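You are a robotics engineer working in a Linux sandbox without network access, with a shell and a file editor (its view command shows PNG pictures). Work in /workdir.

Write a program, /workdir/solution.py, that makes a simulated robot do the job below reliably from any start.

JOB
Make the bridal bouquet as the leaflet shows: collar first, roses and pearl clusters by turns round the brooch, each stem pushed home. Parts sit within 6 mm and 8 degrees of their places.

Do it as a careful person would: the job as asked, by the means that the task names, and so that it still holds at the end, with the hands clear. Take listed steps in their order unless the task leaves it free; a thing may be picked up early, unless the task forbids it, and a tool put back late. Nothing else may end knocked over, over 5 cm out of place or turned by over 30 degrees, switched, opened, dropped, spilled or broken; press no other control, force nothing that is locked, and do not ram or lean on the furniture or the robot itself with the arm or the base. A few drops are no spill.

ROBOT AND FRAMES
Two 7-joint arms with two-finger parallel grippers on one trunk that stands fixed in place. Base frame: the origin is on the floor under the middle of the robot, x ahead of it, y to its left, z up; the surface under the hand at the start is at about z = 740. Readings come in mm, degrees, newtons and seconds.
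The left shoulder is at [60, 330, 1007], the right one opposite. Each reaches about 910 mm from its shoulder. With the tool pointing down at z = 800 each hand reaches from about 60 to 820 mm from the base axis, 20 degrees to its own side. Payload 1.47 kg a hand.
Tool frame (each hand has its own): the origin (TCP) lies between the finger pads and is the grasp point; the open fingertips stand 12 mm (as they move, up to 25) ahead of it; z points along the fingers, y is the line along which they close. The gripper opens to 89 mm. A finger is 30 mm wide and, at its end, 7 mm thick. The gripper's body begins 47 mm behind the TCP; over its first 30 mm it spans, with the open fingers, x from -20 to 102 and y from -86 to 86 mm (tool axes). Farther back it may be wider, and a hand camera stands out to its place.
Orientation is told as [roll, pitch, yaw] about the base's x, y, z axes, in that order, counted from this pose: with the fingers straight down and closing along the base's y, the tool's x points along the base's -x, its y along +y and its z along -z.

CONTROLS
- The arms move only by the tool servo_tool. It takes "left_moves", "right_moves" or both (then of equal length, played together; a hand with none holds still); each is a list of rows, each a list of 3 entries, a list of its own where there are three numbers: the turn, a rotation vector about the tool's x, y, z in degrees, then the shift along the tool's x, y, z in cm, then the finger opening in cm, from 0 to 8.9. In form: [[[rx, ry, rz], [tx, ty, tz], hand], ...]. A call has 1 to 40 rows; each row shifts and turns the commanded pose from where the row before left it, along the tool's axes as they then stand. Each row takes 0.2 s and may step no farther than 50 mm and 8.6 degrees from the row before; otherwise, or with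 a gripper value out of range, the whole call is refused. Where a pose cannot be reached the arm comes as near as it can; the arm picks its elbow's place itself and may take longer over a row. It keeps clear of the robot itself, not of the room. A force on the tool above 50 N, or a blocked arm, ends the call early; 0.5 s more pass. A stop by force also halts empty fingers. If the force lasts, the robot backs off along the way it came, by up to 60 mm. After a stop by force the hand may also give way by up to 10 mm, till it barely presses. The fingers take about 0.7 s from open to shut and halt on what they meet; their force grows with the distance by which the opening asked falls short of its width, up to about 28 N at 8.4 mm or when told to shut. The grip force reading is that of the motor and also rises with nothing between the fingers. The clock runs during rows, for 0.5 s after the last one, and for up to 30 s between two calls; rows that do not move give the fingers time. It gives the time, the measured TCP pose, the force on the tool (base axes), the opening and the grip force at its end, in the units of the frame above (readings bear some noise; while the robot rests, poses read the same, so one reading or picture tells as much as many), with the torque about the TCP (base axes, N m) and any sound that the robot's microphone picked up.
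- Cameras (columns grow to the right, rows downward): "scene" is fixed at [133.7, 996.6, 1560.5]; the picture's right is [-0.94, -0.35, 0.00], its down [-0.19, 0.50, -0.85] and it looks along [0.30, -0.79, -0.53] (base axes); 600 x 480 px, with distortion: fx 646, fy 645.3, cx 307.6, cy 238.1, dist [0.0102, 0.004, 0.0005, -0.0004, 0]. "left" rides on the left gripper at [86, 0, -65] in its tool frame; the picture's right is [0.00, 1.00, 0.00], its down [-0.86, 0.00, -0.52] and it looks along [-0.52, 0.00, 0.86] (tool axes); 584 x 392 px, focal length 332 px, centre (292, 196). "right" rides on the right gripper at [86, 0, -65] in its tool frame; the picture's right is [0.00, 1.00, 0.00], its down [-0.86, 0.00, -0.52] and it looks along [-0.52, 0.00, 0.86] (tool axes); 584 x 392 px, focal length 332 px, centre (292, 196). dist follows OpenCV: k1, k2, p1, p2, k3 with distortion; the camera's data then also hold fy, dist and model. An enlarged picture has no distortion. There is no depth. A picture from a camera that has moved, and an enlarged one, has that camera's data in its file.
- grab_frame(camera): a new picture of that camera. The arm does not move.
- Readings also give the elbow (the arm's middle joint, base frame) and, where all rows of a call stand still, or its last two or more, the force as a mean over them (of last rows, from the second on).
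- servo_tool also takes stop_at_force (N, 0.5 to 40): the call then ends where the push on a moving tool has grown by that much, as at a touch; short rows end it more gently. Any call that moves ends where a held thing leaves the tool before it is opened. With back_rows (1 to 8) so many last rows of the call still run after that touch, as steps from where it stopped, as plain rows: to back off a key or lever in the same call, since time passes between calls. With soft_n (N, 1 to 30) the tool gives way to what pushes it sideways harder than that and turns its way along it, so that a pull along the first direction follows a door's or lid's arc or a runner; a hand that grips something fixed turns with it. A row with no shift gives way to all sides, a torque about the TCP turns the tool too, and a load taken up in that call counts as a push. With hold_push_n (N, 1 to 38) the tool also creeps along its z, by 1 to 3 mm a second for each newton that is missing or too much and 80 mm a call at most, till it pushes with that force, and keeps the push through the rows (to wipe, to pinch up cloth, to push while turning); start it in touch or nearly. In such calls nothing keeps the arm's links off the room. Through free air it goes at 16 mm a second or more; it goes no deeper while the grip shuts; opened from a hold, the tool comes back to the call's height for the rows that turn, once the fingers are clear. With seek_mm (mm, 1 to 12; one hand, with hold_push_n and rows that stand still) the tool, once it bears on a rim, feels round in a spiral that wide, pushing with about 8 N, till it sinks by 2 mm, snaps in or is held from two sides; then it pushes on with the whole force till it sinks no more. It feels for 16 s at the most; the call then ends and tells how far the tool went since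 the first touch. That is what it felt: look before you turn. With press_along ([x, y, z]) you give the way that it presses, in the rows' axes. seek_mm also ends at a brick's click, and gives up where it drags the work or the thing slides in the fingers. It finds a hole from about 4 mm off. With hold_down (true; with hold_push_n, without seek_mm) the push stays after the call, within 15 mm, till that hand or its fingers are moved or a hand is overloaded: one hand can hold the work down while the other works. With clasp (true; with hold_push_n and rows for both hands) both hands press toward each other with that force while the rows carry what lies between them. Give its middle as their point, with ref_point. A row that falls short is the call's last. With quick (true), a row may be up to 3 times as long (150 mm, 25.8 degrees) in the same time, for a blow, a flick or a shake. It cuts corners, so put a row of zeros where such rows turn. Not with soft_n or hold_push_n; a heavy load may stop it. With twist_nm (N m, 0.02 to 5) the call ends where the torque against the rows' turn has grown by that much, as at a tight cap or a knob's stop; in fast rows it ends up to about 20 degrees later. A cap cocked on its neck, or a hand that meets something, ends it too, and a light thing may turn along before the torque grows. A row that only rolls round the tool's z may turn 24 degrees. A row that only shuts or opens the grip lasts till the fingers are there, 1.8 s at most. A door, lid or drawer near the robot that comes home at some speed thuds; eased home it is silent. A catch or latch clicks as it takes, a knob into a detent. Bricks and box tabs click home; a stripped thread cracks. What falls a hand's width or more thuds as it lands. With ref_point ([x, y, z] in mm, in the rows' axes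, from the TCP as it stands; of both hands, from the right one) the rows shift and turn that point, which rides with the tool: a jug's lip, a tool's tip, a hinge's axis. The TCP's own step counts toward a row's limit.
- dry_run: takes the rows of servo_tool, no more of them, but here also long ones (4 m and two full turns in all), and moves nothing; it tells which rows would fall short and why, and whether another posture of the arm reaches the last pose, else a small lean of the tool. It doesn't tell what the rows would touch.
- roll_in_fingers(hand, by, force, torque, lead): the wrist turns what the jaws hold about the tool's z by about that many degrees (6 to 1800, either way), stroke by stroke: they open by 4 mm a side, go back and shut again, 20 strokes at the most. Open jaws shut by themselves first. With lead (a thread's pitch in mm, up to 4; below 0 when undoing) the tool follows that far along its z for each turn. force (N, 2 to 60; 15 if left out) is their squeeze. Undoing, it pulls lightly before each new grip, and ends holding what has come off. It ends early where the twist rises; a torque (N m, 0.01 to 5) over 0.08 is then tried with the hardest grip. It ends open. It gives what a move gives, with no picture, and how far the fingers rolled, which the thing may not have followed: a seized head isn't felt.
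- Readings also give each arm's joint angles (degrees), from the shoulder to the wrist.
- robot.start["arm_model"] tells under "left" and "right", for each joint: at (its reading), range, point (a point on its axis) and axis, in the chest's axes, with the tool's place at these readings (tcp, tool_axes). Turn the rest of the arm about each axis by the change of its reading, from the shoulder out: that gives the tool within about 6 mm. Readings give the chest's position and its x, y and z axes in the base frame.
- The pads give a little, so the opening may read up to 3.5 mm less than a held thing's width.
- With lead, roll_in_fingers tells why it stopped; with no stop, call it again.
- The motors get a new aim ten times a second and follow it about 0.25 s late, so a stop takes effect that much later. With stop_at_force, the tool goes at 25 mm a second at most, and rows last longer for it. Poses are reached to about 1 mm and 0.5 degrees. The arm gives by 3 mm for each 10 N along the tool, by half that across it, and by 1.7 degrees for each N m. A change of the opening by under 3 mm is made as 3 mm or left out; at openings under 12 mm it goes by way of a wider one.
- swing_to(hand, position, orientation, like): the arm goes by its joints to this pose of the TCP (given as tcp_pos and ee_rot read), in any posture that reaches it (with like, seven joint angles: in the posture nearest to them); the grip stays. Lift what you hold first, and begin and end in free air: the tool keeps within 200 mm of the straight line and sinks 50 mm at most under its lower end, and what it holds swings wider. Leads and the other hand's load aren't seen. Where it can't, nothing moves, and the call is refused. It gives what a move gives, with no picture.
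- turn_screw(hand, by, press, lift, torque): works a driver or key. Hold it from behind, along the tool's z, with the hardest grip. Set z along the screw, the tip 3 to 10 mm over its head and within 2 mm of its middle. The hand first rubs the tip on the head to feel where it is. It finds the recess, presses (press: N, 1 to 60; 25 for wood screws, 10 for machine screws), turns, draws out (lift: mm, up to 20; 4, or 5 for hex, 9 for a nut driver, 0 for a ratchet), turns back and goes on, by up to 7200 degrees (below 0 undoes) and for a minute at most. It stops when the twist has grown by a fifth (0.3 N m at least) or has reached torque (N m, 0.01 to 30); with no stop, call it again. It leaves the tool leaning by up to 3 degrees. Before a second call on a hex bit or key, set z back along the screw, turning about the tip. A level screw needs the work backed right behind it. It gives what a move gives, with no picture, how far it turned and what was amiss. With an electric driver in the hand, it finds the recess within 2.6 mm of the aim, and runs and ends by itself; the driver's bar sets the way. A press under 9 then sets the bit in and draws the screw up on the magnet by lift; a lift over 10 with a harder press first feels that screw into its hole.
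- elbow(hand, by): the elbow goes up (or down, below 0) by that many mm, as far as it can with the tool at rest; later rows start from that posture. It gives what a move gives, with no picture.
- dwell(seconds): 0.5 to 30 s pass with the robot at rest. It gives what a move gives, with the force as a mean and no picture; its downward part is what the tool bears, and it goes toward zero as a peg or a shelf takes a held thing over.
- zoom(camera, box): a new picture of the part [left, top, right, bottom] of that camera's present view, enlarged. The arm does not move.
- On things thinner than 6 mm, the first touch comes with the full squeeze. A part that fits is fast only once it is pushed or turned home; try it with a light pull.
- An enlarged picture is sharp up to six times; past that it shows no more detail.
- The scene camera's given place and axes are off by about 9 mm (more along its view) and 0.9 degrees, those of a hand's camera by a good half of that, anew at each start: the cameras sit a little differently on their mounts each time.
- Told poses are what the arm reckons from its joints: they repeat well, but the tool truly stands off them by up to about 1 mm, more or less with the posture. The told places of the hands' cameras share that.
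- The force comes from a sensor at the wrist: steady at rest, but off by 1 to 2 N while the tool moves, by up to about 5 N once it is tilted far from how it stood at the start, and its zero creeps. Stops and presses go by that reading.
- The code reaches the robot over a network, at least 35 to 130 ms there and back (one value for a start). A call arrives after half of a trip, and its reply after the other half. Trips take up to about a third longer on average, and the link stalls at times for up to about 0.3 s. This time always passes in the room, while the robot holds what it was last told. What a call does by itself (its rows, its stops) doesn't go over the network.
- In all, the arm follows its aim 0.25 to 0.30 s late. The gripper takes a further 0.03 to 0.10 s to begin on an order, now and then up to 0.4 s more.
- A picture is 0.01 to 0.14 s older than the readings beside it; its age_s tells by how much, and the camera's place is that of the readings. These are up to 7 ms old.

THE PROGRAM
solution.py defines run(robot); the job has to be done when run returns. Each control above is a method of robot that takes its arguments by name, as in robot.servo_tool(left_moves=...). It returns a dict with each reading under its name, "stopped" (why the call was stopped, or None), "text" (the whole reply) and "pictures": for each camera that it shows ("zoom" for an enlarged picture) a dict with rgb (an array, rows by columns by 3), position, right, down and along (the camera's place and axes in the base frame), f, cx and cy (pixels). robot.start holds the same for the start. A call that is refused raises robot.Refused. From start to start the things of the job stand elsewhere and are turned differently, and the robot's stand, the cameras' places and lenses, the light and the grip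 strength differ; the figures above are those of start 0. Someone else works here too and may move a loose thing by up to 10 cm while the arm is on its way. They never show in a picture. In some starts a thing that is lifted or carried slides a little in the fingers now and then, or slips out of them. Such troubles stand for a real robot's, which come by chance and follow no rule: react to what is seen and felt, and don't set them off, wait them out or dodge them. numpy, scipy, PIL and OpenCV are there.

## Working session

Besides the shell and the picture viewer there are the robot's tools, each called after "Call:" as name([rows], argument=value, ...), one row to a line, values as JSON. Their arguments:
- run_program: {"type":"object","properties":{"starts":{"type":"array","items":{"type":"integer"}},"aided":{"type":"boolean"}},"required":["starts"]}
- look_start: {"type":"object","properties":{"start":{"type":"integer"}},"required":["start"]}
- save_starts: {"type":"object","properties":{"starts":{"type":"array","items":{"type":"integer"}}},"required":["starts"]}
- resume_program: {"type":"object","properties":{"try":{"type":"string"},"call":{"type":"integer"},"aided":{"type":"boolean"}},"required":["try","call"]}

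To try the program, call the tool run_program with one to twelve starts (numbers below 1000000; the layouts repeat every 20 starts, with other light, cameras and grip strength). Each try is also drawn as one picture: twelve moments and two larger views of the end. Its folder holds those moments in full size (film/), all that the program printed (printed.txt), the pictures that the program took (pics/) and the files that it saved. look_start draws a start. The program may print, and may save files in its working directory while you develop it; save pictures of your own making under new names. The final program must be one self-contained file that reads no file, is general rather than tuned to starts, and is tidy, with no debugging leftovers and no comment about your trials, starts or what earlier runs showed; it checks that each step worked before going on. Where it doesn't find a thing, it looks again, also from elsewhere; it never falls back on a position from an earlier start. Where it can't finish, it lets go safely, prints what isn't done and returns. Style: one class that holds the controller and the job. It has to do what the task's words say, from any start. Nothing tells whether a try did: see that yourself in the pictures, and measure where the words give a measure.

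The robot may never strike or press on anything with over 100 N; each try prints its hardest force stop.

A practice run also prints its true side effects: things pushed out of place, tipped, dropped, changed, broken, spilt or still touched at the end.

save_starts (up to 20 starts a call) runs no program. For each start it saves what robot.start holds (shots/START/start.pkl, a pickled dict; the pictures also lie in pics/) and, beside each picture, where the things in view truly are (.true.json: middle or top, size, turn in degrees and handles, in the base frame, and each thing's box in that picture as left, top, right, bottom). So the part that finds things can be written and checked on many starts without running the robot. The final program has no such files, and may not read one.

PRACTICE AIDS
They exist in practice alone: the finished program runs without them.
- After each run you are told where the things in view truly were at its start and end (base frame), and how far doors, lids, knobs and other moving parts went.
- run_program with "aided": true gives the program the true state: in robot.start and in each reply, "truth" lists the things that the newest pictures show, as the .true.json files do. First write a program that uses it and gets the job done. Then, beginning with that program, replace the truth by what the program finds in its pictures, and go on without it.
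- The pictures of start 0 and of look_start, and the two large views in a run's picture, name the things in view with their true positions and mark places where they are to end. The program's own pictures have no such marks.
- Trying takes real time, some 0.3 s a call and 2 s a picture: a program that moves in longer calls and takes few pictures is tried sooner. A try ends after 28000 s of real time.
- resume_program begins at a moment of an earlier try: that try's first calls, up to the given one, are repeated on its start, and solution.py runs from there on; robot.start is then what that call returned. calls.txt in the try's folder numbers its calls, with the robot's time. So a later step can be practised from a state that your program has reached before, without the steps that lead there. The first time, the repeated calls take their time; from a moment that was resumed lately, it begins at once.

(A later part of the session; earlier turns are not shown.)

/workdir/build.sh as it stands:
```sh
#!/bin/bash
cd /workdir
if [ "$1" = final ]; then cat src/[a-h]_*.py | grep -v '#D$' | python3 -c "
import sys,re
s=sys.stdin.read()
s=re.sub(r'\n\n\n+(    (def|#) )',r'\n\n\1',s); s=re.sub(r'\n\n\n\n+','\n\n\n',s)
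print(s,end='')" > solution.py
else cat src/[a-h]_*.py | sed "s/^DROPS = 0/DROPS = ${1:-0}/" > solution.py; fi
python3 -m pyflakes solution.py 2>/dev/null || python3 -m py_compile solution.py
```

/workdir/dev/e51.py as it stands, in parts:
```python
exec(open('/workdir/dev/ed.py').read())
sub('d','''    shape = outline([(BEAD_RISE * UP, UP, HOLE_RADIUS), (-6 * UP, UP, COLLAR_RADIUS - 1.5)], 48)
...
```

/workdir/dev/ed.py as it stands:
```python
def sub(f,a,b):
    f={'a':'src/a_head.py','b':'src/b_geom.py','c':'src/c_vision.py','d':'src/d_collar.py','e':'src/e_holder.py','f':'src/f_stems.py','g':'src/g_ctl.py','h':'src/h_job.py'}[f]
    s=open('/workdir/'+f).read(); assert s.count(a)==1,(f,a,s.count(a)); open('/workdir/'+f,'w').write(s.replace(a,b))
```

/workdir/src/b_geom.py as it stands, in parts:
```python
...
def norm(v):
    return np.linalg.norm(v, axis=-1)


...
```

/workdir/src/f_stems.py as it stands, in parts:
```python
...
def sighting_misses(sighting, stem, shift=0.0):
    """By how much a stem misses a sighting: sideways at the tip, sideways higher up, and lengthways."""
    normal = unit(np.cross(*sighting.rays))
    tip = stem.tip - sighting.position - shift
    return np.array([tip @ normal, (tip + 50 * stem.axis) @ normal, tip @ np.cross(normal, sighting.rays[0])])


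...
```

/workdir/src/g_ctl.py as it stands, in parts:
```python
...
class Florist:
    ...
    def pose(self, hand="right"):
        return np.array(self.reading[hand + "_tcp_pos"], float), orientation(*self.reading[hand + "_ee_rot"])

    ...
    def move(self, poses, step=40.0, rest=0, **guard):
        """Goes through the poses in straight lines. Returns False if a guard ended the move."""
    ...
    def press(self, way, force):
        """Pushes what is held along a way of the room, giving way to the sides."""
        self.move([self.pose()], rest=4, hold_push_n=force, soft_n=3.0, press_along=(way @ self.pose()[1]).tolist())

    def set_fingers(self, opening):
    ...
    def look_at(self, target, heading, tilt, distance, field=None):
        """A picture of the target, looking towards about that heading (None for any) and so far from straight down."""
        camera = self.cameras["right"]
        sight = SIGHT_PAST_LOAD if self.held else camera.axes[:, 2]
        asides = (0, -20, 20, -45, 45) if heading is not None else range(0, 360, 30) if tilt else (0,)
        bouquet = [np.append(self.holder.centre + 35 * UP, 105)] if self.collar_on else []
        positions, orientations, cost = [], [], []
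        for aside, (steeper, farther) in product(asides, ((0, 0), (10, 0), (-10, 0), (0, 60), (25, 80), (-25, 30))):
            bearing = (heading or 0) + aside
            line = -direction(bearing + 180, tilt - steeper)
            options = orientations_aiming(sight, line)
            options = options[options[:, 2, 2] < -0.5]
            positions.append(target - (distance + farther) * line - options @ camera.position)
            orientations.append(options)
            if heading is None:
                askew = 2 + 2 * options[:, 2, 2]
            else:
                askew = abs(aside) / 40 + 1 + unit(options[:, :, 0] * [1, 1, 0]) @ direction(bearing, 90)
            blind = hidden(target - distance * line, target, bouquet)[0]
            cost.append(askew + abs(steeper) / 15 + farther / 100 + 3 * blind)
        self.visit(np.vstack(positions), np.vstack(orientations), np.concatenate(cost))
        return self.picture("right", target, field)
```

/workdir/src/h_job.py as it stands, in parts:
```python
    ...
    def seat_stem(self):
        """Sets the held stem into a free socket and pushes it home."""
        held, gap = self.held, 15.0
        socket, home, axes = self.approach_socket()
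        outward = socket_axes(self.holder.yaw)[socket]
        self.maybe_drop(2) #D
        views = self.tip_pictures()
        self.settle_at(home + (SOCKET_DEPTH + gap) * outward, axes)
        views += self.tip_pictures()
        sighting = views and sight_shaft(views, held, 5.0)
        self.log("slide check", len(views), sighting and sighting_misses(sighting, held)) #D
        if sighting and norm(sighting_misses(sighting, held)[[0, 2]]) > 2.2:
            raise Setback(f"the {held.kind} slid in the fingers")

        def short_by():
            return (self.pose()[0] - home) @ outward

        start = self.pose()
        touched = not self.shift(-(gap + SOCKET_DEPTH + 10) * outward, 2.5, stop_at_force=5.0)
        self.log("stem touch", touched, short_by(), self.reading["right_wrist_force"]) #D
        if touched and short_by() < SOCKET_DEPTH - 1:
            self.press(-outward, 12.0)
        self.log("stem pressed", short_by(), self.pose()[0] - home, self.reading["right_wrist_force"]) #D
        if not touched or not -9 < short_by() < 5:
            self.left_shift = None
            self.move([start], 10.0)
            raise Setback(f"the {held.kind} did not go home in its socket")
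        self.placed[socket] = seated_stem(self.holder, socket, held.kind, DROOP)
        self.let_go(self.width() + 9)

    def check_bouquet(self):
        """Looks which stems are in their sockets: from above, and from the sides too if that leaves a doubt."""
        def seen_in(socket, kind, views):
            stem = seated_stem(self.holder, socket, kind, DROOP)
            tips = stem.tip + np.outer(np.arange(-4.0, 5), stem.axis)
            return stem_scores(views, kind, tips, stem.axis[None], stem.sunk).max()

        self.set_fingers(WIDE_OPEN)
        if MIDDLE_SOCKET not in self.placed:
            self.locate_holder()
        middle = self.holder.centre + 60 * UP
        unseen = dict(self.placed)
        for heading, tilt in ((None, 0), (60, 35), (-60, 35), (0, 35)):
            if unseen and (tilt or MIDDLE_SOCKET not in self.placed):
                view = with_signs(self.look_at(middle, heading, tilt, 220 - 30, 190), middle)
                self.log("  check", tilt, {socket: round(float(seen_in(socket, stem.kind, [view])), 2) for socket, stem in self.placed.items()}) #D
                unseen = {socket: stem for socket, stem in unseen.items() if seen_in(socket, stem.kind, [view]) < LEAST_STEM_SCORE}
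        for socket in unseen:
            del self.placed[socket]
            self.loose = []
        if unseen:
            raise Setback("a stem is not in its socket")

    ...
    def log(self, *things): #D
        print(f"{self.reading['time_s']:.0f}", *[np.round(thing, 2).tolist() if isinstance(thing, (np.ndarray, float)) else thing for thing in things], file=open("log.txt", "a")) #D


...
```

Call:
run_program(starts=[321,322,323,324,325,326,328,329,330,331], aided=true)

```text
start 321: the program ran to its end; ended at 442 s after 328 calls; force stops 0; side effects: none; picture: runs/031_start321/film.png
truly, at the start (base frame, mm): bouquet holder middle [514.0, -160.0, 799.0], turned -37.0 degrees; pearl collar middle [524.0, -471.0, 758.0], turned 26.0 degrees; satin rose middle [444.0, 129.0, 788.0], turned -90.0 degrees; pearl cluster middle [369.0, 65.0, 791.0], turned -90.0 degrees; satin rose middle [444.0, -1.0, 788.0], turned -90.0 degrees; pearl cluster middle [444.0, 66.0, 791.0], turned -90.0 degrees; satin rose middle [370.0, -1.0, 788.0], turned -90.0 degrees; pearl cluster middle [369.0, 130.0, 791.0], turned -90.0 degrees; diamond brooch middle [522.0, 64.0, 797.0], turned -90.0 degrees; stem stand middle [445.0, 65.0, 753.0], turned -90.0 degrees; collar stand middle [512.0, -373.0, 745.0], turned -65.0 degrees; bouquet leaflet middle [799.0, 56.0, 873.0], turned -103.0 degrees
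truly, at the end (base frame, mm): bouquet holder middle [514.0, -160.0, 799.0], turned -37.0 degrees; pearl collar middle [514.0, -159.0, 839.0], turned 71.0 degrees; satin rose middle [546.0, -146.0, 867.0], turned -51.0 degrees; pearl cluster middle [543.0, -183.0, 870.0], turned -153.0 degrees; satin rose middle [510.0, -195.0, 867.0], turned 49.0 degrees; pearl cluster middle [518.0, -123.0, 870.0], turned -90.0 degrees; satin rose middle [486.0, -139.0, 867.0], turned 139.0 degrees; pearl cluster middle [480.0, -175.0, 870.0], turned 32.0 degrees; diamond brooch middle [512.0, -159.0, 890.0], turned 90.0 degrees; stem stand middle [445.0, 65.0, 753.0], turned -90.0 degrees; collar stand middle [512.0, -373.0, 745.0], turned -65.0 degrees; bouquet leaflet middle [799.0, 56.0, 873.0], turned -103.0 degrees
The bouquet is made.

start 322: the program ran to its end; ended at 440 s after 333 calls; force stops 0; side effects: none; picture: runs/031_start322/film.png
truly, at the start (base frame, mm): bouquet holder middle [509.0, -136.0, 799.0], turned 169.0 degrees; pearl collar middle [410.0, -468.0, 761.0], turned 110.0 degrees; satin rose middle [434.0, 141.0, 788.0], turned -79.0 degrees; pearl cluster middle [373.0, 62.0, 791.0], turned -79.0 degrees; satin rose middle [458.0, 13.0, 788.0], turned -79.0 degrees; pearl cluster middle [446.0, 78.0, 791.0], turned -79.0 degrees; satin rose middle [386.0, -1.0, 788.0], turned -79.0 degrees; pearl cluster middle [360.0, 127.0, 791.0], turned -79.0 degrees; diamond brooch middle [523.0, 91.0, 797.0], turned -79.0 degrees; stem stand middle [447.0, 77.0, 753.0], turned -79.0 degrees; collar stand middle [454.0, -399.0, 745.0], turned -92.0 degrees; bouquet leaflet middle [763.0, 109.0, 873.0], turned -104.0 degrees
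truly, at the end (base frame, mm): bouquet holder middle [510.0, -136.0, 799.0], turned 169.0 degrees; pearl collar middle [509.0, -136.0, 839.0], turned 170.0 degrees; satin rose middle [475.0, -129.0, 867.0], turned -155.0 degrees; pearl cluster middle [497.0, -101.0, 870.0], turned 166.0 degrees; satin rose middle [532.0, -109.0, 867.0], turned -24.0 degrees; pearl cluster middle [486.0, -165.0, 870.0], turned 55.0 degrees; satin rose middle [521.0, -169.0, 867.0], turned 80.0 degrees; pearl cluster middle [546.0, -143.0, 870.0], turned 63.0 degrees; diamond brooch middle [510.0, -138.0, 889.0], turned 160.0 degrees; stem stand middle [447.0, 77.0, 753.0], turned -79.0 degrees; bouquet leaflet middle [763.0, 109.0, 873.0], turned -104.0 degrees; collar stand middle [454.0, -399.0, 745.0], turned -92.0 degrees
The bouquet is made.

start 323: the program ran to its end; ended at 494 s after 368 calls; force stops 0; side effects: none; picture: runs/031_start323/film.png
truly, at the start (base frame, mm): bouquet holder middle [527.0, -262.0, 799.0], turned -131.0 degrees; pearl collar middle [425.0, -515.0, 761.0], turned 164.0 degrees; satin rose middle [493.0, 31.0, 788.0], turned -122.0 degrees; pearl cluster middle [396.0, 16.0, 791.0], turned -122.0 degrees; satin rose middle [425.0, -79.0, 788.0], turned -122.0 degrees; pearl cluster middle [459.0, -23.0, 791.0], turned -122.0 degrees; satin rose middle [361.0, -41.0, 788.0], turned -122.0 degrees; pearl cluster middle [430.0, 71.0, 791.0], turned -122.0 degrees; diamond brooch middle [525.0, -66.0, 797.0], turned -122.0 degrees; stem stand middle [460.0, -24.0, 753.0], turned -122.0 degrees; collar stand middle [459.0, -493.0, 745.0], turned -89.0 degrees
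truly, at the end (base frame, mm): bouquet holder middle [527.0, -262.0, 799.0], turned -131.0 degrees; pearl collar middle [526.0, -262.0, 839.0], turned -167.0 degrees; satin rose middle [492.0, -256.0, 867.0], turned 130.0 degrees; pearl cluster middle [515.0, -227.0, 870.0], turned -23.0 degrees; satin rose middle [539.0, -295.0, 867.0], turned 70.0 degrees; pearl cluster middle [503.0, -290.0, 870.0], turned -85.0 degrees; satin rose middle [550.0, -236.0, 867.0], turned -44.0 degrees; pearl cluster middle [563.0, -269.0, 870.0], turned -62.0 degrees; diamond brooch middle [528.0, -261.0, 890.0], turned 126.0 degrees; stem stand middle [460.0, -24.0, 753.0], turned -122.0 degrees; bouquet leaflet middle [794.0, 39.0, 873.0], turned -109.0 degrees
Setback with the rose: the rose did not go home in its socket.
The bouquet is made.

start 324: the program ran to its end; ended at 528 s after 379 calls; force stops 0; side effects: none; picture: runs/031_start324/film.png
truly, at the start (base frame, mm): bouquet holder middle [418.0, -116.0, 799.0], turned -66.0 degrees; pearl collar middle [438.0, -403.0, 761.0], turned -178.0 degrees; satin rose middle [396.0, 152.0, 788.0], turned -91.0 degrees; pearl cluster middle [320.0, 87.0, 791.0], turned -91.0 degrees; satin rose middle [395.0, 22.0, 788.0], turned -91.0 degrees; pearl cluster middle [395.0, 87.0, 791.0], turned -91.0 degrees; satin rose middle [320.0, 22.0, 788.0], turned -91.0 degrees; pearl cluster middle [321.0, 153.0, 791.0], turned -91.0 degrees; diamond brooch middle [473.0, 85.0, 797.0], turned -91.0 degrees; stem stand middle [397.0, 87.0, 753.0], turned -91.0 degrees; collar stand middle [458.0, -347.0, 745.0], turned -102.0 degrees; bouquet leaflet middle [704.0, 105.0, 873.0], turned -98.0 degrees
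truly, at the end (base frame, mm): bouquet holder middle [418.0, -116.0, 799.0], turned -66.0 degrees; pearl collar middle [419.0, -115.0, 839.0], turned -161.0 degrees; satin rose middle [383.0, -112.0, 867.0], turned 169.0 degrees; pearl cluster middle [402.0, -82.0, 870.0], turned -17.0 degrees; satin rose middle [438.0, -87.0, 867.0], turned 136.0 degrees; pearl cluster middle [455.0, -119.0, 870.0], turned 53.0 degrees; satin rose middle [433.0, -147.0, 867.0], turned 75.0 degrees; pearl cluster middle [397.0, -146.0, 870.0], turned 90.0 degrees; diamond brooch middle [421.0, -116.0, 889.0], turned -61.0 degrees; bouquet leaflet middle [705.0, 105.0, 873.0], turned -98.0 degrees; collar stand middle [458.0, -347.0, 745.0], turned -102.0 degrees; stem stand middle [396.0, 87.0, 753.0], turned -91.0 degrees
Setback with the collar: it slipped out of the fingers.
The bouquet is made.

start 325: the program ran to its end; ended at 452 s after 352 calls; force stops 0; side effects: none; picture: runs/031_start325/film.png
truly, at the start (base frame, mm): bouquet holder middle [493.0, -194.0, 799.0], turned 83.0 degrees; pearl collar middle [547.0, -477.0, 761.0], turned 131.0 degrees; satin rose middle [494.0, 79.0, 788.0], turned -90.0 degrees; pearl cluster middle [419.0, 15.0, 791.0], turned -90.0 degrees; satin rose middle [494.0, -51.0, 788.0], turned -90.0 degrees; pearl cluster middle [494.0, 15.0, 791.0], turned -90.0 degrees; satin rose middle [420.0, -51.0, 788.0], turned -90.0 degrees; pearl cluster middle [419.0, 80.0, 791.0], turned -90.0 degrees; diamond brooch middle [572.0, 14.0, 797.0], turned -90.0 degrees; stem stand middle [495.0, 15.0, 753.0], turned -90.0 degrees; bouquet leaflet middle [824.0, 57.0, 873.0], turned -97.0 degrees
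truly, at the end (base frame, mm): bouquet holder middle [493.0, -194.0, 799.0], turned 83.0 degrees; pearl collar middle [493.0, -193.0, 839.0], turned 176.0 degrees; satin rose middle [461.0, -208.0, 867.0], turned 166.0 degrees; pearl cluster middle [464.0, -171.0, 870.0], turned -146.0 degrees; satin rose middle [521.0, -215.0, 867.0], turned 91.0 degrees; pearl cluster middle [489.0, -230.0, 870.0], turned 140.0 degrees; satin rose middle [498.0, -159.0, 867.0], turned -25.0 degrees; pearl cluster middle [527.0, -180.0, 870.0], turned 81.0 degrees; diamond brooch middle [495.0, -194.0, 890.0], turned -106.0 degrees; stem stand middle [495.0, 15.0, 753.0], turned -90.0 degrees; bouquet leaflet middle [824.0, 57.0, 873.0], turned -97.0 degrees
Setback with the pearl cluster: the pearl cluster slid in the fingers.
The bouquet is made.

start 326: the program ran to its end; ended at 471 s after 355 calls; force stops 0; side effects: none; picture: runs/031_start326/film.png
truly, at the start (base frame, mm): bouquet holder middle [598.0, -107.0, 799.0], turned -114.0 degrees; pearl collar middle [489.0, -367.0, 761.0], turned 171.0 degrees; satin rose middle [571.0, 196.0, 788.0], turned -97.0 degrees; pearl cluster middle [489.0, 139.0, 791.0], turned -96.0 degrees; satin rose middle [556.0, 66.0, 788.0], turned -96.0 degrees; pearl cluster middle [564.0, 132.0, 791.0], turned -97.0 degrees; satin rose middle [482.0, 74.0, 788.0], turned -96.0 degrees; pearl cluster middle [496.0, 205.0, 791.0], turned -97.0 degrees; diamond brooch middle [641.0, 122.0, 797.0], turned -97.0 degrees; stem stand middle [565.0, 131.0, 753.0], turned -96.0 degrees; collar stand middle [542.0, -309.0, 745.0], turned -108.0 degrees
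truly, at the end (base frame, mm): bouquet holder middle [599.0, -107.0, 799.0], turned -115.0 degrees; pearl collar middle [599.0, -107.0, 839.0], turned -143.0 degrees; satin rose middle [633.0, -103.0, 867.0], turned -159.0 degrees; pearl cluster middle [562.0, -110.0, 870.0], turned -105.0 degrees; satin rose middle [579.0, -78.0, 867.0], turned 161.0 degrees; pearl cluster middle [620.0, -137.0, 870.0], turned 152.0 degrees; satin rose middle [584.0, -139.0, 867.0], turned 60.0 degrees; pearl cluster middle [613.0, -73.0, 870.0], turned 146.0 degrees; diamond brooch middle [598.0, -107.0, 889.0], turned -112.0 degrees; collar stand middle [542.0, -309.0, 745.0], turned -108.0 degrees; stem stand middle [565.0, 131.0, 753.0], turned -96.0 degrees
The bouquet is made.

start 328: the program ran to its end; ended at 455 s after 360 calls; force stops 0; side effects: none; picture: runs/031_start328/film.png
truly, at the start (base frame, mm): bouquet holder middle [529.0, -215.0, 799.0], turned -104.0 degrees; pearl collar middle [537.0, -473.0, 761.0], turned 125.0 degrees; satin rose middle [544.0, 129.0, 788.0], turned -90.0 degrees; pearl cluster middle [469.0, 65.0, 791.0], turned -90.0 degrees; satin rose middle [544.0, -1.0, 788.0], turned -90.0 degrees; pearl cluster middle [544.0, 66.0, 791.0], turned -90.0 degrees; satin rose middle [470.0, -1.0, 788.0], turned -90.0 degrees; pearl cluster middle [469.0, 130.0, 791.0], turned -90.0 degrees; diamond brooch middle [622.0, 64.0, 797.0], turned -90.0 degrees; stem stand middle [545.0, 65.0, 753.0], turned -90.0 degrees; collar stand middle [587.0, -402.0, 745.0], turned -108.0 degrees
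truly, at the end (base frame, mm): bouquet holder middle [530.0, -215.0, 799.0], turned -104.0 degrees; pearl collar middle [530.0, -215.0, 839.0], turned -175.0 degrees; satin rose middle [563.0, -205.0, 868.0], turned -76.0 degrees; pearl cluster middle [538.0, -179.0, 870.0], turned -56.0 degrees; satin rose middle [521.0, -249.0, 868.0], turned -130.0 degrees; pearl cluster middle [556.0, -241.0, 870.0], turned 162.0 degrees; satin rose middle [505.0, -191.0, 867.0], turned -56.0 degrees; pearl cluster middle [494.0, -226.0, 870.0], turned 66.0 degrees; diamond brooch middle [532.0, -216.0, 889.0], turned -75.0 degrees; stem stand middle [545.0, 65.0, 753.0], turned -90.0 degrees
Setback with the rose: the rose did not go home in its socket.
Setback with the rose: the rose slid in the fingers.
The bouquet is made.

start 329: the program ran to its end; ended at 439 s after 350 calls; force stops 0; side effects: none; picture: runs/031_start329/film.png
truly, at the start (base frame, mm): bouquet holder middle [375.0, -50.0, 799.0], turned -5.0 degrees; pearl collar middle [319.0, -260.0, 761.0], turned 56.0 degrees; satin rose middle [425.0, 242.0, 788.0], turned -109.0 degrees; pearl cluster middle [333.0, 205.0, 791.0], turned -109.0 degrees; satin rose middle [384.0, 120.0, 788.0], turned -109.0 degrees; pearl cluster middle [405.0, 182.0, 791.0], turned -109.0 degrees; satin rose middle [312.0, 143.0, 788.0], turned -109.0 degrees; pearl cluster middle [355.0, 268.0, 791.0], turned -109.0 degrees; diamond brooch middle [478.0, 155.0, 797.0], turned -109.0 degrees; stem stand middle [406.0, 181.0, 753.0], turned -109.0 degrees; bouquet leaflet middle [691.0, 188.0, 873.0], turned -88.0 degrees; collar stand middle [363.0, -270.0, 745.0], turned -69.0 degrees
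truly, at the end (base frame, mm): bouquet holder middle [375.0, -50.0, 799.0], turned -5.0 degrees; pearl collar middle [376.0, -49.0, 839.0], turned 85.0 degrees; satin rose middle [341.0, -47.0, 867.0], turned 121.0 degrees; pearl cluster middle [412.0, -53.0, 870.0], turned 112.0 degrees; satin rose middle [391.0, -81.0, 867.0], turned 80.0 degrees; pearl cluster middle [359.0, -17.0, 870.0], turned 162.0 degrees; satin rose middle [395.0, -21.0, 868.0], turned 147.0 degrees; pearl cluster middle [354.0, -80.0, 870.0], turned -24.0 degrees; diamond brooch middle [377.0, -49.0, 890.0], turned -98.0 degrees; collar stand middle [363.0, -270.0, 745.0], turned -69.0 degrees; stem stand middle [406.0, 181.0, 753.0], turned -109.0 degrees; bouquet leaflet middle [691.0, 188.0, 873.0], turned -88.0 degrees
The bouquet is made.

start 330: the program ran to its end; ended at 415 s after 336 calls; force stops 0; side effects: none; picture: runs/031_start330/film.png
truly, at the start (base frame, mm): bouquet holder middle [473.0, -85.0, 799.0], turned -143.0 degrees; pearl collar middle [421.0, -395.0, 761.0], turned 94.0 degrees; satin rose middle [445.0, 193.0, 788.0], turned -89.0 degrees; pearl cluster middle [371.0, 126.0, 791.0], turned -89.0 degrees; satin rose middle [447.0, 63.0, 788.0], turned -89.0 degrees; pearl cluster middle [446.0, 129.0, 791.0], turned -89.0 degrees; satin rose middle [373.0, 62.0, 788.0], turned -89.0 degrees; pearl cluster middle [370.0, 193.0, 791.0], turned -89.0 degrees; diamond brooch middle [524.0, 129.0, 797.0], turned -89.0 degrees; stem stand middle [447.0, 129.0, 753.0], turned -89.0 degrees; collar stand middle [441.0, -327.0, 745.0], turned -98.0 degrees; bouquet leaflet middle [777.0, 197.0, 873.0], turned -82.0 degrees
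truly, at the end (base frame, mm): bouquet holder middle [474.0, -85.0, 799.0], turned -142.0 degrees; pearl collar middle [474.0, -85.0, 839.0], turned 140.0 degrees; satin rose middle [501.0, -63.0, 867.0], turned -48.0 degrees; pearl cluster middle [469.0, -48.0, 870.0], turned -96.0 degrees; satin rose middle [441.0, -72.0, 867.0], turned 163.0 degrees; pearl cluster middle [508.0, -99.0, 870.0], turned 154.0 degrees; satin rose middle [479.0, -119.0, 867.0], turned 58.0 degrees; pearl cluster middle [444.0, -107.0, 870.0], turned -178.0 degrees; diamond brooch middle [476.0, -84.0, 889.0], turned -60.0 degrees; collar stand middle [441.0, -327.0, 745.0], turned -98.0 degrees
The bouquet is made.

start 331: the program ran to its end; ended at 431 s after 336 calls; force stops 0; side effects: none; picture: runs/031_start331/film.png
truly, at the start (base frame, mm): bouquet holder middle [466.0, -107.0, 799.0], turned -170.0 degrees; pearl collar middle [377.0, -384.0, 759.0], turned -40.0 degrees; satin rose middle [396.0, 213.0, 788.0], turned -90.0 degrees; pearl cluster middle [321.0, 149.0, 791.0], turned -90.0 degrees; satin rose middle [396.0, 83.0, 788.0], turned -90.0 degrees; pearl cluster middle [396.0, 149.0, 791.0], turned -90.0 degrees; satin rose middle [322.0, 82.0, 788.0], turned -90.0 degrees; pearl cluster middle [320.0, 214.0, 791.0], turned -90.0 degrees; diamond brooch middle [474.0, 148.0, 797.0], turned -90.0 degrees; stem stand middle [397.0, 148.0, 753.0], turned -90.0 degrees; collar stand middle [411.0, -299.0, 745.0], turned -104.0 degrees; bouquet leaflet middle [739.0, 235.0, 873.0], turned -87.0 degrees
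truly, at the end (base frame, mm): bouquet holder middle [467.0, -107.0, 799.0], turned -170.0 degrees; pearl collar middle [467.0, -106.0, 839.0], turned 20.0 degrees; satin rose middle [501.0, -101.0, 868.0], turned -52.0 degrees; pearl cluster middle [490.0, -135.0, 870.0], turned -153.0 degrees; satin rose middle [444.0, -80.0, 868.0], turned 155.0 degrees; pearl cluster middle [480.0, -72.0, 870.0], turned -113.0 degrees; satin rose middle [454.0, -140.0, 867.0], turned 22.0 degrees; pearl cluster middle [430.0, -113.0, 870.0], turned -115.0 degrees; diamond brooch middle [468.0, -107.0, 890.0], turned 105.0 degrees; collar stand middle [411.0, -299.0, 745.0], turned -104.0 degrees; bouquet leaflet middle [739.0, 235.0, 873.0], turned -87.0 degrees; stem stand middle [396.0, 147.0, 753.0], turned -90.0 degrees
The bouquet is made.
```

```bash
cd /workdir && grep -B11 -A9 -m1 SETBACK runs/031_start323/log.txt | cut -c1-170; echo; grep -B10 -A14 -m1 SETBACK runs/031_start328/log.txt | cut -c1-170; echo;  grep -B5 -A3 -m1 SETBACK runs/031_start324/log.txt | cut -c1-220; grep -h "calibration" runs/031_start324/log.txt
```

```text
211 grip [0.0, 0.0, 5.0] [0.41, -0.0, 0.91] 0.14 [-0.2, -24.0, -89.8]
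211 before grip 0.93 [-1.0, 0.0, 0.0]
215 went in [-0.38, 0.18, -0.19] [-0.1, 0.2, -0.3]
216 gripped rose 37.4 [0.1, 0.2, -0.3]
224 held stem 0 1 1 [29.54, 0.97, 71.25] [-0.12, -0.4, 4.56] [7.9, -0.22, 3.59] 0.2 0.58
230 socket 3 0.03 [15.6, 8.0, -164.5] [4.7, -17.6, 14.3, 142.1, -15.6, 48.9, 13.9]
230 mouths [0.0, 0.57, -0.18] 0.64
230 beads 19
234 slide check 2 [-0.88, -0.13, 0.01]
237 stem touch True 18.54 [1.2, 0.1, 2.3]
238 stem pressed 6.14 [-2.38, 0.95, 5.76] [1.8, -0.9, 1.6]
240 SETBACK rose the rose did not go home in its socket
247 held stem 0 1 1 [31.81, 0.35, 71.76] [0.85, -0.27, 5.65] [6.01, -0.75, 6.19] 0.77 3.6
255 held stem 180 2 2 [30.86, 0.15, 73.88] [0.01, -0.21, 7.72] [7.49, -0.39, 4.75] 0.94 0.55
258 socket 3 0.01 [8.1, 9.8, -178.3] [15.5, -17.8, 1.4, 141.6, -13.1, 49.7, 23.7]
258 mouths [-0.2, 0.4, -0.06] 0.62
258 beads 18
261 slide check 2 [0.16, 0.16, 0.01]
265 stem touch True 0.66 [-0.2, 0.0, -0.6]
266 stem pressed 0.29 [1.08, 1.27, 0.95] [-8.6, -0.1, 9.2]
274 holder [526.88, -262.05, 823.56] -11.31 0.64 [-0.02, 0.26, 0.0]

98 went in [-0.36, -0.22, -0.24] [-0.4, 0.7, -0.3]
100 gripped rose 36.4 [-0.4, 0.6, -0.2]
105 held stem 0 1 1 [14.14, 0.88, 76.13] [-1.44, -0.08, 4.82] [-0.25, -0.15, 0.93] 0.24 3.07
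112 held stem 180 2 2 [14.39, 0.04, 77.96] [-1.75, -0.11, 6.77] [0.16, -1.22, 0.5] 2.43 0.4
115 socket 2 0.06 [32.0, 3.9, -161.7] [35.4, 2.1, 2.2, 121.9, -34.0, 68.2, 36.9]
115 mouths [-0.2, 0.47, -0.37] 0.53
115 beads 21
118 slide check 2 [-0.65, -0.57, 0.87]
122 stem touch True 6.55 [-0.5, 1.1, 1.0]
123 stem pressed 6.41 [-0.96, 3.4, 5.72] [-5.4, 2.6, 8.4]
124 SETBACK rose the rose did not go home in its socket
133 held stem 0 1 1 [16.52, 0.04, 81.2] [-0.13, -0.0, 10.12] [-2.59, -0.63, 3.19] 0.56 3.02
140 held stem 180 2 2 [15.39, -0.42, 84.6] [-1.93, -0.02, 13.68] [-0.38, 0.01, 0.28] 1.19 0.41
143 socket 4 0.03 [-29.2, -38.6, 130.7] [2.7, 7.5, -21.0, 120.2, 48.5, 77.2, 19.2]
143 mouths [0.4, 0.03, -0.01] 0.63
143 beads 5
147 slide check 2 [-0.2, -0.34, 2.69]
147 SETBACK rose the rose slid in the fingers
160 held stem 0 1 1 [17.34, -0.07, 87.76] [6.0, -0.02, 15.65] [-0.34, 0.01, 0.31] 1.32 0.56
162 socket 2 0.0 [-25.2, -36.8, 1.5] [31.7, -8.6, 8.8, 137.6, -54.0, 54.1, -98.1]
162 mouths [-0.36, -0.63, -0.05] 0.6
162 beads 10
166 slide check 2 [-0.12, -0.15, -0.1]
170 stem touch True 0.79 [-0.9, 0.9, 2.0]
171 stem pressed 0.67 [0.09, 1.25, 0.24] [-4.9, 3.0, 8.5]

32 calibration [-2.45, 3.69, 1.07, -0.15, 0.08, -0.13] [438.19, -403.16, 762.7, -0.09, -0.07, 1.75] 0.2
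40 collar before grip [-0.58, 0.38, -0.17, -0.21, -0.04, -0.13] 28 0 [15.7, -3.5, -26.8, 145.2, -3.0, 37.7, 126.2]
46 went in [0.39, 0.0, -0.3] [-0.3, 0.8, 3.3]
47 gripped collar 58.4 [0.2, -0.3, 3.2]
52 TEXT stopped in row 11 (right hand): the held thing left the tool; the commanded pose is now the measured one [] [480.6, -82.6, 948.2] [38.2, -4.0, -8.7, 128.7, 3.8, 42.1, 129.8]
52 SETBACK collar it slipped out of the fingers
56 holder [418.22, -116.28, 823.3] -5.8 0.53 [3.48, -4.78, 0.0]
88   stem rose [394.78, 21.88, 819.0] [0.0, 0.0, 1.0] 0.94
88   stem brooch [472.78, 84.88, 843.0] [0.0, 0.0, 1.0] 0.86
32 calibration [-2.45, 3.69, 1.07, -0.15, 0.08, -0.13] [438.19, -403.16, 762.7, -0.09, -0.07, 1.75] 0.2
111 calibration [-0.29, -0.15, 0.26, -0.02, 0.08, -0.03] [516.18, -84.3, 752.42, -0.05, -0.08, -5.95] 0.09
```

```bash
cd /workdir && cat > dev/e52.py <<'EOF'
exec(open('/workdir/dev/ed.py').read())
sub('g','''        """Pushes what is held along a way of the room, giving way to the sides."""
        self.move([self.pose()], rest=4, hold_push_n=force, soft_n=3.0, press_along=(way @ self.pose()[1]).tolist())
''','''        """Pushes what is held along a way of the room, giving way to the sides, till it goes no farther."""
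        for _ in range(3):
            position, axes = self.pose()
            self.move([(position, axes)], rest=4, hold_push_n=force, soft_n=3.0, press_along=(way @ axes).tolist())
            if (self.pose()[0] - position) @ way < 2:
                break
''')
sub('g','''            cost.append(askew + abs(steeper) / 15 + farther / 100 + 3 * blind)
''','''            carried = norm(positions[-1] - self.pose()[0]) if self.held else 0
            cost.append(askew + abs(steeper) / 15 + farther / 100 + 3 * blind + carried / 200)
''')
sub('h','''        if sighting and norm(sighting_misses(sighting, held)[[0, 2]]) > 2.2:''','''        if sighting and norm(sighting_misses(sighting, held)[[0, 2]] / [2.2, 3.0]) > 1:''')
sub('h','''not -9 < short_by() < 5:''','''abs(short_by()) > 9:''')
sub('h','''220 - 30, 190''','''190, 190''')
EOF
python3 dev/e52.py && ./build.sh 1
```

```text
(no output)
```

Call:
run_program(starts=[333,337,338,339,341,344], aided=true)

```text
start 333: the program ran to its end; ended at 691 s after 490 calls; force stops 0; side effects: none; picture: runs/032_start333/film.png
truly, at the start (base frame, mm): bouquet holder middle [384.0, -161.0, 799.0], turned -146.0 degrees; pearl collar middle [374.0, -497.0, 759.0], turned 16.0 degrees; satin rose middle [394.0, 129.0, 788.0], turned -90.0 degrees; pearl cluster middle [319.0, 65.0, 791.0], turned -90.0 degrees; satin rose middle [394.0, -1.0, 788.0], turned -90.0 degrees; pearl cluster middle [394.0, 66.0, 791.0], turned -90.0 degrees; satin rose middle [320.0, -1.0, 788.0], turned -90.0 degrees; pearl cluster middle [319.0, 130.0, 791.0], turned -90.0 degrees; diamond brooch middle [472.0, 64.0, 797.0], turned -90.0 degrees; stem stand middle [395.0, 65.0, 753.0], turned -90.0 degrees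; bouquet leaflet middle [720.0, 145.0, 873.0], turned -96.0 degrees; collar stand middle [428.0, -411.0, 745.0], turned -96.0 degrees
truly, at the end (base frame, mm): bouquet holder middle [384.0, -161.0, 799.0], turned -146.0 degrees; pearl collar middle [385.0, -160.0, 839.0], turned 69.0 degrees; satin rose middle [382.0, -126.0, 867.0], turned 169.0 degrees; pearl cluster middle [414.0, -140.0, 870.0], turned -90.0 degrees; satin rose middle [415.0, -176.0, 867.0], turned -39.0 degrees; pearl cluster middle [386.0, -198.0, 870.0], turned 90.0 degrees; satin rose middle [355.0, -180.0, 867.0], turned -158.0 degrees; pearl cluster middle [351.0, -144.0, 870.0], turned 137.0 degrees; diamond brooch middle [382.0, -161.0, 889.0], turned 120.0 degrees; collar stand middle [428.0, -411.0, 745.0], turned -96.0 degrees; stem stand middle [395.0, 65.0, 753.0], turned -90.0 degrees
Setback with the collar: it slipped out of the fingers.
Setback with the collar: it slipped out of the fingers.
Setback with the collar: it slipped out of the fingers.
TEST DROP rose 1
Setback with the rose: it slipped out of the fingers.
The bouquet is made.

start 337: the program ran to its end; ended at 523 s after 377 calls; force stops 0; side effects: none; picture: runs/032_start337/film.png
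truly, at the start (base frame, mm): bouquet holder middle [522.0, -45.0, 799.0], turned 154.0 degrees; pearl collar middle [503.0, -290.0, 761.0], turned -137.0 degrees; satin rose middle [499.0, 221.0, 788.0], turned -93.0 degrees; pearl cluster middle [421.0, 162.0, 791.0], turned -93.0 degrees; satin rose middle [492.0, 92.0, 788.0], turned -93.0 degrees; pearl cluster middle [496.0, 158.0, 791.0], turned -93.0 degrees; satin rose middle [419.0, 95.0, 788.0], turned -93.0 degrees; pearl cluster middle [424.0, 227.0, 791.0], turned -93.0 degrees; diamond brooch middle [574.0, 152.0, 797.0], turned -93.0 degrees; stem stand middle [497.0, 157.0, 753.0], turned -93.0 degrees; collar stand middle [557.0, -305.0, 745.0], turned -114.0 degrees; bouquet leaflet middle [820.0, 171.0, 873.0], turned -89.0 degrees
truly, at the end (base frame, mm): bouquet holder middle [522.0, -45.0, 799.0], turned 154.0 degrees; pearl collar middle [523.0, -44.0, 839.0], turned 119.0 degrees; satin rose middle [552.0, -26.0, 867.0], turned -46.0 degrees; pearl cluster middle [555.0, -61.0, 870.0], turned 31.0 degrees; satin rose middle [525.0, -80.0, 868.0], turned 121.0 degrees; pearl cluster middle [520.0, -8.0, 870.0], turned -91.0 degrees; satin rose middle [491.0, -30.0, 868.0], turned 129.0 degrees; pearl cluster middle [491.0, -65.0, 870.0], turned -73.0 degrees; diamond brooch middle [524.0, -43.0, 889.0], turned -79.0 degrees; collar stand middle [557.0, -305.0, 745.0], turned -114.0 degrees; stem stand middle [497.0, 157.0, 753.0], turned -93.0 degrees
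TEST DROP rose 0
Setback with the rose: it slipped out of the fingers.
Setback with the pearl cluster: the pearl cluster did not go home in its socket.
The bouquet is made.

start 338: the program ran to its end; ended at 664 s after 471 calls; force stops 0; side effects: none; picture: runs/032_start338/film.png
truly, at the start (base frame, mm): bouquet holder middle [487.0, -56.0, 799.0], turned -93.0 degrees; pearl collar middle [517.0, -313.0, 761.0], turned -70.0 degrees; satin rose middle [491.0, 248.0, 788.0], turned -83.0 degrees; pearl cluster middle [424.0, 175.0, 791.0], turned -83.0 degrees; satin rose middle [506.0, 119.0, 788.0], turned -83.0 degrees; pearl cluster middle [498.0, 184.0, 791.0], turned -83.0 degrees; satin rose middle [433.0, 110.0, 788.0], turned -83.0 degrees; pearl cluster middle [416.0, 240.0, 791.0], turned -83.0 degrees; diamond brooch middle [576.0, 192.0, 797.0], turned -83.0 degrees; stem stand middle [499.0, 184.0, 753.0], turned -83.0 degrees; collar stand middle [544.0, -240.0, 745.0], turned -101.0 degrees; bouquet leaflet middle [821.0, 213.0, 873.0], turned -90.0 degrees
truly, at the end (base frame, mm): bouquet holder middle [487.0, -56.0, 799.0], turned -93.0 degrees; pearl collar middle [486.0, -57.0, 839.0], turned 178.0 degrees; satin rose middle [519.0, -41.0, 867.0], turned 159.0 degrees; pearl cluster middle [488.0, -19.0, 870.0], turned -45.0 degrees; satin rose middle [486.0, -91.0, 867.0], turned 167.0 degrees; pearl cluster middle [518.0, -76.0, 870.0], turned 145.0 degrees; satin rose middle [458.0, -37.0, 867.0], turned 175.0 degrees; pearl cluster middle [454.0, -72.0, 870.0], turned -115.0 degrees; diamond brooch middle [490.0, -56.0, 889.0], turned -172.0 degrees; collar stand middle [544.0, -240.0, 745.0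], turned -101.0 degrees; stem stand middle [499.0, 184.0, 753.0], turned -83.0 degrees
TEST DROP rose 1
Setback with the rose: it slipped out of the fingers.
Setback with the rose: the rose was not where the fingers went for it.
The bouquet is made.

start 339: the program ran to its end; ended at 582 s after 417 calls; force stops 0; side effects: none; picture: runs/032_start339/film.png
truly, at the start (base frame, mm): bouquet holder middle [500.0, -133.0, 799.0], turned 68.0 degrees; pearl collar middle [503.0, -381.0, 761.0], turned -20.0 degrees; satin rose middle [494.0, 229.0, 788.0], turned -90.0 degrees; pearl cluster middle [419.0, 165.0, 791.0], turned -90.0 degrees; satin rose middle [494.0, 99.0, 788.0], turned -90.0 degrees; pearl cluster middle [494.0, 165.0, 791.0], turned -90.0 degrees; satin rose middle [420.0, 99.0, 788.0], turned -90.0 degrees; pearl cluster middle [419.0, 230.0, 791.0], turned -90.0 degrees; diamond brooch middle [572.0, 164.0, 797.0], turned -90.0 degrees; collar stand middle [553.0, -307.0, 745.0], turned -88.0 degrees; stem stand middle [495.0, 165.0, 753.0], turned -90.0 degrees
truly, at the end (base frame, mm): bouquet holder middle [500.0, -133.0, 799.0], turned 68.0 degrees; pearl collar middle [500.0, -132.0, 839.0], turned -94.0 degrees; satin rose middle [465.0, -138.0, 867.0], turned 13.0 degrees; pearl cluster middle [485.0, -167.0, 870.0], turned -40.0 degrees; satin rose middle [522.0, -160.0, 867.0], turned 89.0 degrees; pearl cluster middle [536.0, -127.0, 870.0], turned -123.0 degrees; satin rose middle [513.0, -100.0, 867.0], turned -28.0 degrees; pearl cluster middle [477.0, -104.0, 870.0], turned 177.0 degrees; diamond brooch middle [503.0, -133.0, 889.0], turned 164.0 degrees; collar stand middle [553.0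, -307.0, 745.0], turned -88.0 degrees; stem stand middle [494.0, 165.0, 753.0], turned -90.0 degrees
TEST DROP pearl cluster 2
Setback with the pearl cluster: it slipped out of the fingers.
The bouquet is made.

start 341: the program ran to its end; ended at 767 s after 569 calls; force stops 0; side effects: bq stem4 on the floor; picture: runs/032_start341/film.png
truly, at the start (base frame, mm): bouquet holder middle [514.0, -160.0, 799.0], turned -37.0 degrees; pearl collar middle [524.0, -471.0, 758.0], turned 26.0 degrees; satin rose middle [444.0, 129.0, 788.0], turned -90.0 degrees; pearl cluster middle [369.0, 65.0, 791.0], turned -90.0 degrees; satin rose middle [444.0, -1.0, 788.0], turned -90.0 degrees; pearl cluster middle [444.0, 66.0, 791.0], turned -90.0 degrees; satin rose middle [370.0, -1.0, 788.0], turned -90.0 degrees; pearl cluster middle [369.0, 130.0, 791.0], turned -90.0 degrees; diamond brooch middle [522.0, 64.0, 797.0], turned -90.0 degrees; stem stand middle [445.0, 65.0, 753.0], turned -90.0 degrees; collar stand middle [512.0, -373.0, 745.0], turned -65.0 degrees; bouquet leaflet middle [799.0, 56.0, 873.0], turned -103.0 degrees
truly, at the end (base frame, mm): bouquet holder middle [514.0, -160.0, 799.0], turned -37.0 degrees; pearl collar middle [514.0, -161.0, 839.0], turned -125.0 degrees; satin rose middle [485.0, -140.0, 867.0], turned -32.0 degrees; pearl cluster middle [369.0, 65.0, 791.0], turned -90.0 degrees; satin rose middle [510.0, -195.0, 867.0], turned 51.0 degrees; pearl cluster middle [444.0, 66.0, 791.0], turned -90.0 degrees; satin rose middle [426.0, 51.0, 41.0], turned -94.0 degrees; pearl cluster middle [369.0, 130.0, 791.0], turned -90.0 degrees; diamond brooch middle [522.0, 64.0, 797.0], turned -90.0 degrees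; collar stand middle [512.0, -373.0, 745.0], turned -65.0 degrees; stem stand middle [445.0, 65.0, 753.0], turned -90.0 degrees
TEST DROP rose 2
Setback with the rose: it slipped out of the fingers.
Setback with the rose: no rose is to be seen.
Setback with the rose: no rose is to be seen.
Setback with the rose: no rose is to be seen.
Setback with the rose: no rose is to be seen.
Setback with the rose: no rose is to be seen.
Setback with the rose: no rose is to be seen.
Setback with the rose: no rose is to be seen.
Setback with the rose: no rose is to be seen.
Not done: rose, pearl cluster, pearl cluster, pearl cluster, brooch.

start 344: the program ran to its end; ended at 513 s after 350 calls; force stops 0; side effects: none; picture: runs/032_start344/film.png
truly, at the start (base frame, mm): bouquet holder middle [418.0, -116.0, 799.0], turned -66.0 degrees; pearl collar middle [438.0, -403.0, 761.0], turned -178.0 degrees; satin rose middle [396.0, 152.0, 788.0], turned -91.0 degrees; pearl cluster middle [320.0, 87.0, 791.0], turned -91.0 degrees; satin rose middle [395.0, 22.0, 788.0], turned -91.0 degrees; pearl cluster middle [395.0, 87.0, 791.0], turned -91.0 degrees; satin rose middle [320.0, 22.0, 788.0], turned -91.0 degrees; pearl cluster middle [321.0, 153.0, 791.0], turned -91.0 degrees; diamond brooch middle [473.0, 85.0, 797.0], turned -91.0 degrees; stem stand middle [397.0, 87.0, 753.0], turned -91.0 degrees; bouquet leaflet middle [704.0, 105.0, 873.0], turned -98.0 degrees; collar stand middle [458.0, -347.0, 745.0], turned -102.0 degrees
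truly, at the end (base frame, mm): bouquet holder middle [418.0, -116.0, 799.0], turned -66.0 degrees; pearl collar middle [419.0, -115.0, 839.0], turned -115.0 degrees; satin rose middle [383.0, -113.0, 867.0], turned 180.0 degrees; pearl cluster middle [455.0, -119.0, 870.0], turned -129.0 degrees; satin rose middle [433.0, -148.0, 867.0], turned -107.0 degrees; pearl cluster middle [402.0, -82.0, 870.0], turned 162.0 degrees; satin rose middle [439.0, -88.0, 867.0], turned 154.0 degrees; pearl cluster middle [397.0, -146.0, 870.0], turned 101.0 degrees; diamond brooch middle [420.0, -116.0, 890.0], turned -61.0 degrees; bouquet leaflet middle [704.0, 105.0, 873.0], turned -98.0 degrees; collar stand middle [458.0, -347.0, 745.0], turned -102.0 degrees; stem stand middle [396.0, 87.0, 753.0], turned -91.0 degrees
TEST DROP collar 0
Setback with the collar: it slipped out of the fingers.
The bouquet is made.
```

```bash
cd /workdir && grep -v "  stem" runs/032_start333/log.txt | head -42 | cut -c1-210; grep -n -B4 -A1 "left the tool" runs/032_start333/calls.txt | cut -c1-200 | head -30
```

```text
9 holder [383.83, -164.11, 823.3] 33.85 0.62 [-0.17, 0.89, 0.0]
32 calibration [2.79, -2.39, 6.41, 0.19, -0.08, -0.15] [373.95, -496.84, 759.76, 15.33, -1.78, 3.74] 0.19
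39 collar before grip [-0.03, -0.15, -0.14, -0.12, 0.34, 0.02] 19 0 [-21.4, -1.0, -15.9, 142.8, 17.8, 47.6, 55.0]
44 went in [0.28, 0.4, -0.37] [-0.9, -0.2, 2.3]
45 gripped collar 58.2 [-0.8, 0.1, 2.6]
48 TEXT stopped in row 6 (right hand): the held thing left the tool; the commanded pose is now the measured one [] [373.5, -478.9, 832.5] [-18.1, -4.9, -13.7, 146.2, 15.8, 47.0, 40.0]
48 SETBACK collar it slipped out of the fingers
55 holder [383.45, -160.4, 823.3] 34.02 0.57 [-0.38, 3.72, 0.0]
107 calibration [0.3, 0.16, -0.51, 0.04, -0.07, -0.1] [371.03, -534.42, 752.94, -0.08, -0.03, 6.01] 0.18
112 collar before grip [-0.62, 0.21, 0.1, 0.05, 0.1, -0.04] 28 0 [-2.2, -4.6, -31.4, 148.2, -4.3, 35.5, 120.1]
116 went in [-0.1, -0.18, -0.76] [0.4, 0.1, -0.4]
118 gripped collar 57.9 [0.0, -0.1, -0.5]
122 TEXT stopped in row 9 (right hand): the held thing left the tool; the commanded pose is now the measured one [] [424.1, -269.5, 904.5] [18.6, -21.2, -10.1, 151.3, -2.9, 40.7, 130.5]
122 SETBACK collar it slipped out of the fingers
126 holder [383.39, -161.28, 823.3] 34.07 0.61 [-0.06, -0.89, 0.0]
175 calibration [0.09, 0.11, 0.55, 0.04, 0.02, -0.08] [466.35, -286.01, 752.24, -0.05, -0.04, 0.41] 0.12
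182 collar before grip [-0.34, -0.12, 0.66, -0.15, 0.2, 0.04] 28 0 [14.9, 2.6, -8.6, 140.6, 0.4, 36.8, 81.0]
185 went in [-0.23, -0.65, -0.16] [-0.4, 0.0, 1.9]
187 gripped collar 58.9 [-0.5, -0.3, 2.7]
189 TEXT stopped in row 5 (right hand): the held thing left the tool; the commanded pose is now the measured one [] [467.4, -285.7, 816.2] [14.7, 3.5, -8.4, 140.9, 0.4, 35.4, 81.0]
189 SETBACK collar it slipped out of the fingers
193 holder [383.32, -160.92, 823.3] 34.1 0.55 [-0.06, 0.37, 0.0]
242 calibration [-0.02, 0.0, -0.17, -0.05, -0.03, -0.02] [466.46, -285.02, 752.42, -0.06, 0.0, 0.07] 0.12
249 collar before grip [-0.5, -0.22, 0.5, -0.05, 0.12, -0.06] 28 0 [32.4, 3.1, -25.9, 140.2, 1.9, 37.4, 109.7]
252 went in [0.85, -0.26, -0.38] [-0.1, 0.1, 0.1]
254 gripped collar 58.9 [0.1, 0.0, -0.7]
258 holder [383.23, -161.0, 823.3] 34.09 0.55 [-0.09, -0.08, 0.0]
261 held collar [-0.49, -0.1, 15.7] [0.0, 0.0, -1.0] 22
268 collar touch True [0.73, -0.46, -0.11] [0.0, -0.2, -1.1]
270 collar pressed [1.03, 0.44, -0.51] [0.1, -1.3, 8.0]
276 holder [383.33, -161.16, 823.3] 34.13 0.58 [0.1, -0.16, 0.0]
276 collar check [0.77, 0.68, -0.84, 0.4, 0.27, 4.8]
276 pick options rose [393.5, -1.0, 819.0] 38.0 1215 0.12
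288 grip [0.0, 0.0, 5.0] [-0.0, -0.0, 1.0] 0.15 [0.0, -0.2, 89.9]
288 before grip 0.83 [0.5, -1.5, 0.0]
293 went in [0.2, -0.1, -0.0] [-0.2, 0.1, -0.7]
294 gripped rose 37.8 [-0.1, -0.1, -0.7]
307 held stem 0 1 1 [-2.93, -0.33, 76.74] [-1.1, -0.17, 3.77] [2.29, -0.06, 1.41] 0.29 2.68
315 held stem 180 2 2 [-2.39, -0.57, 76.18] [-0.89, -0.05, 3.19] [1.81, -0.13, 1.57] 0.77 0.36
317 socket 5 0.02 [-0.8, -34.8, 155.5] [28.9, 16.7, -23.9, 103.4, 23.2, 92.9, 23.3]
317 mouths [0.0, 0.14, 0.14] 0.73
317 beads 17
```

```bash
cd /workdir && python3 - <<'EOF'
import glob,re,collections,numpy as np
first=[];extra=[];hs=[];bg=[];sl=[];touch=[];stems=collections.defaultdict(list);cc=[]
for r in sorted(glob.glob('runs/022*')+glob.glob('runs/03[012]*')):
    for l in open(r+'/log.txt'):
        m=re.search(r'  check (\d+) (\{.*\})',l)
        if m:
            d=eval(m.group(2)); 
            if min(d.values())<0.4: extra.append((r[5:],l.split()[0],m.group(1),d))
            first+=list(d.values())
        m=re.search(r' holder \[.*?\] \S+ (\S+)',l)
        if m: hs.append(float(m.group(1)))
        m=re.search(r'before grip ([\d.]+) ',l)
        if m: bg.append(float(m.group(1)))
        m=re.search(r'stem touch True (\S+)',l)
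        if m: touch.append(float(m.group(1)))
        m=re.search(r'  stem (.*?) \[.*\] ([\d.]+)$',l)
        if m: stems[m.group(1)].append(float(m.group(2)))
        m=re.search(r'collar check (\[.*\])',l)
        if m: cc.append(eval(m.group(1)))
q=lambda a: np.round(np.percentile(a,[0,1,5,50,95,100]),2)
print('check',q(first),len(extra)); [print(e) for e in extra[:14]]
print('holder',q(hs)); print('before grip',q(bg)); print('touch',q(touch),np.mean(np.array(touch)>10))
for k,v in stems.items(): print(k,q(v))
print(np.abs(np.array(cc)).max(0))
EOF
```

```text
check [0.   0.03 0.38 0.58 0.86 0.97] 55
('022_start122', '440', '35', {5: 0.82, 1: 0.0, 3: 0.82, 2: 0.77, 4: 0.49, 0: 0.75, 6: 0.83})
('022_start122', '448', '35', {5: 0.13, 1: 0.91, 3: 0.85, 2: 0.5, 4: 0.76, 0: 0.76, 6: 0.63})
('022_start143', '444', '35', {5: 0.81, 1: 0.03, 3: 0.89, 2: 0.81, 4: 0.51, 0: 0.8, 6: 0.63})
('022_start143', '452', '35', {5: 0.18, 1: 0.91, 3: 0.89, 2: 0.52, 4: 0.76, 0: 0.76, 6: 0.61})
('022_start164', '458', '35', {5: 0.7, 1: 0.0, 3: 0.75, 2: 0.74, 0: 0.8, 4: 0.51, 6: 0.78})
('022_start164', '467', '35', {5: 0.14, 1: 0.87, 3: 0.84, 2: 0.54, 0: 0.78, 4: 0.73, 6: 0.7})
('022_start185', '421', '35', {5: 0.94, 1: 0.46, 3: 0.64, 4: 0.26, 2: 0.69, 0: 0.66, 6: 0.82})
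('022_start185', '429', '35', {5: 0.29, 1: 0.6, 3: 0.94, 4: 0.79, 2: 0.36, 0: 0.79, 6: 0.59})
('022_start206', '469', '35', {2: 0.88, 4: 0.64, 0: 0.9, 5: 0.74, 3: 0.69, 1: 0.07, 6: 0.8})
('022_start206', '477', '35', {2: 0.64, 4: 0.94, 0: 0.91, 5: 0.09, 3: 0.59, 1: 0.64, 6: 0.65})
('022_start248', '477', '0', {5: 0.55, 1: 0.56, 3: 0.68, 4: 0.44, 2: 0.59, 0: 0.39})
('022_start248', '528', '35', {5: 0.94, 1: 0.34, 3: 0.79, 4: 0.28, 2: 0.74, 0: 0.71, 6: 0.45})
('022_start248', '536', '35', {5: 0.06, 1: 0.82, 3: 0.96, 4: 0.79, 2: 0.38, 0: 0.75, 6: 0.68})
('022_start269', '459', '35', {0: 0.92, 2: 0.85, 4: 0.64, 1: 0.04, 5: 0.55, 3: 0.67, 6: 0.8})
holder [0.03 0.06 0.44 0.55 0.63 0.69]
before grip [0.4  0.43 0.51 0.78 0.95 0.98]
touch [-1.3  -0.96 -0.7   0.4   1.49 22.43] 0.02304147465437788
rose [0.44 0.63 0.69 0.91 0.97 0.99]
brooch [0.78 0.78 0.78 0.82 0.88 0.9 ]
pearl cluster [0.46 0.5  0.55 0.68 0.77 0.81]
[1.23 1.19 1.51 0.57 1.18 6.38]
```

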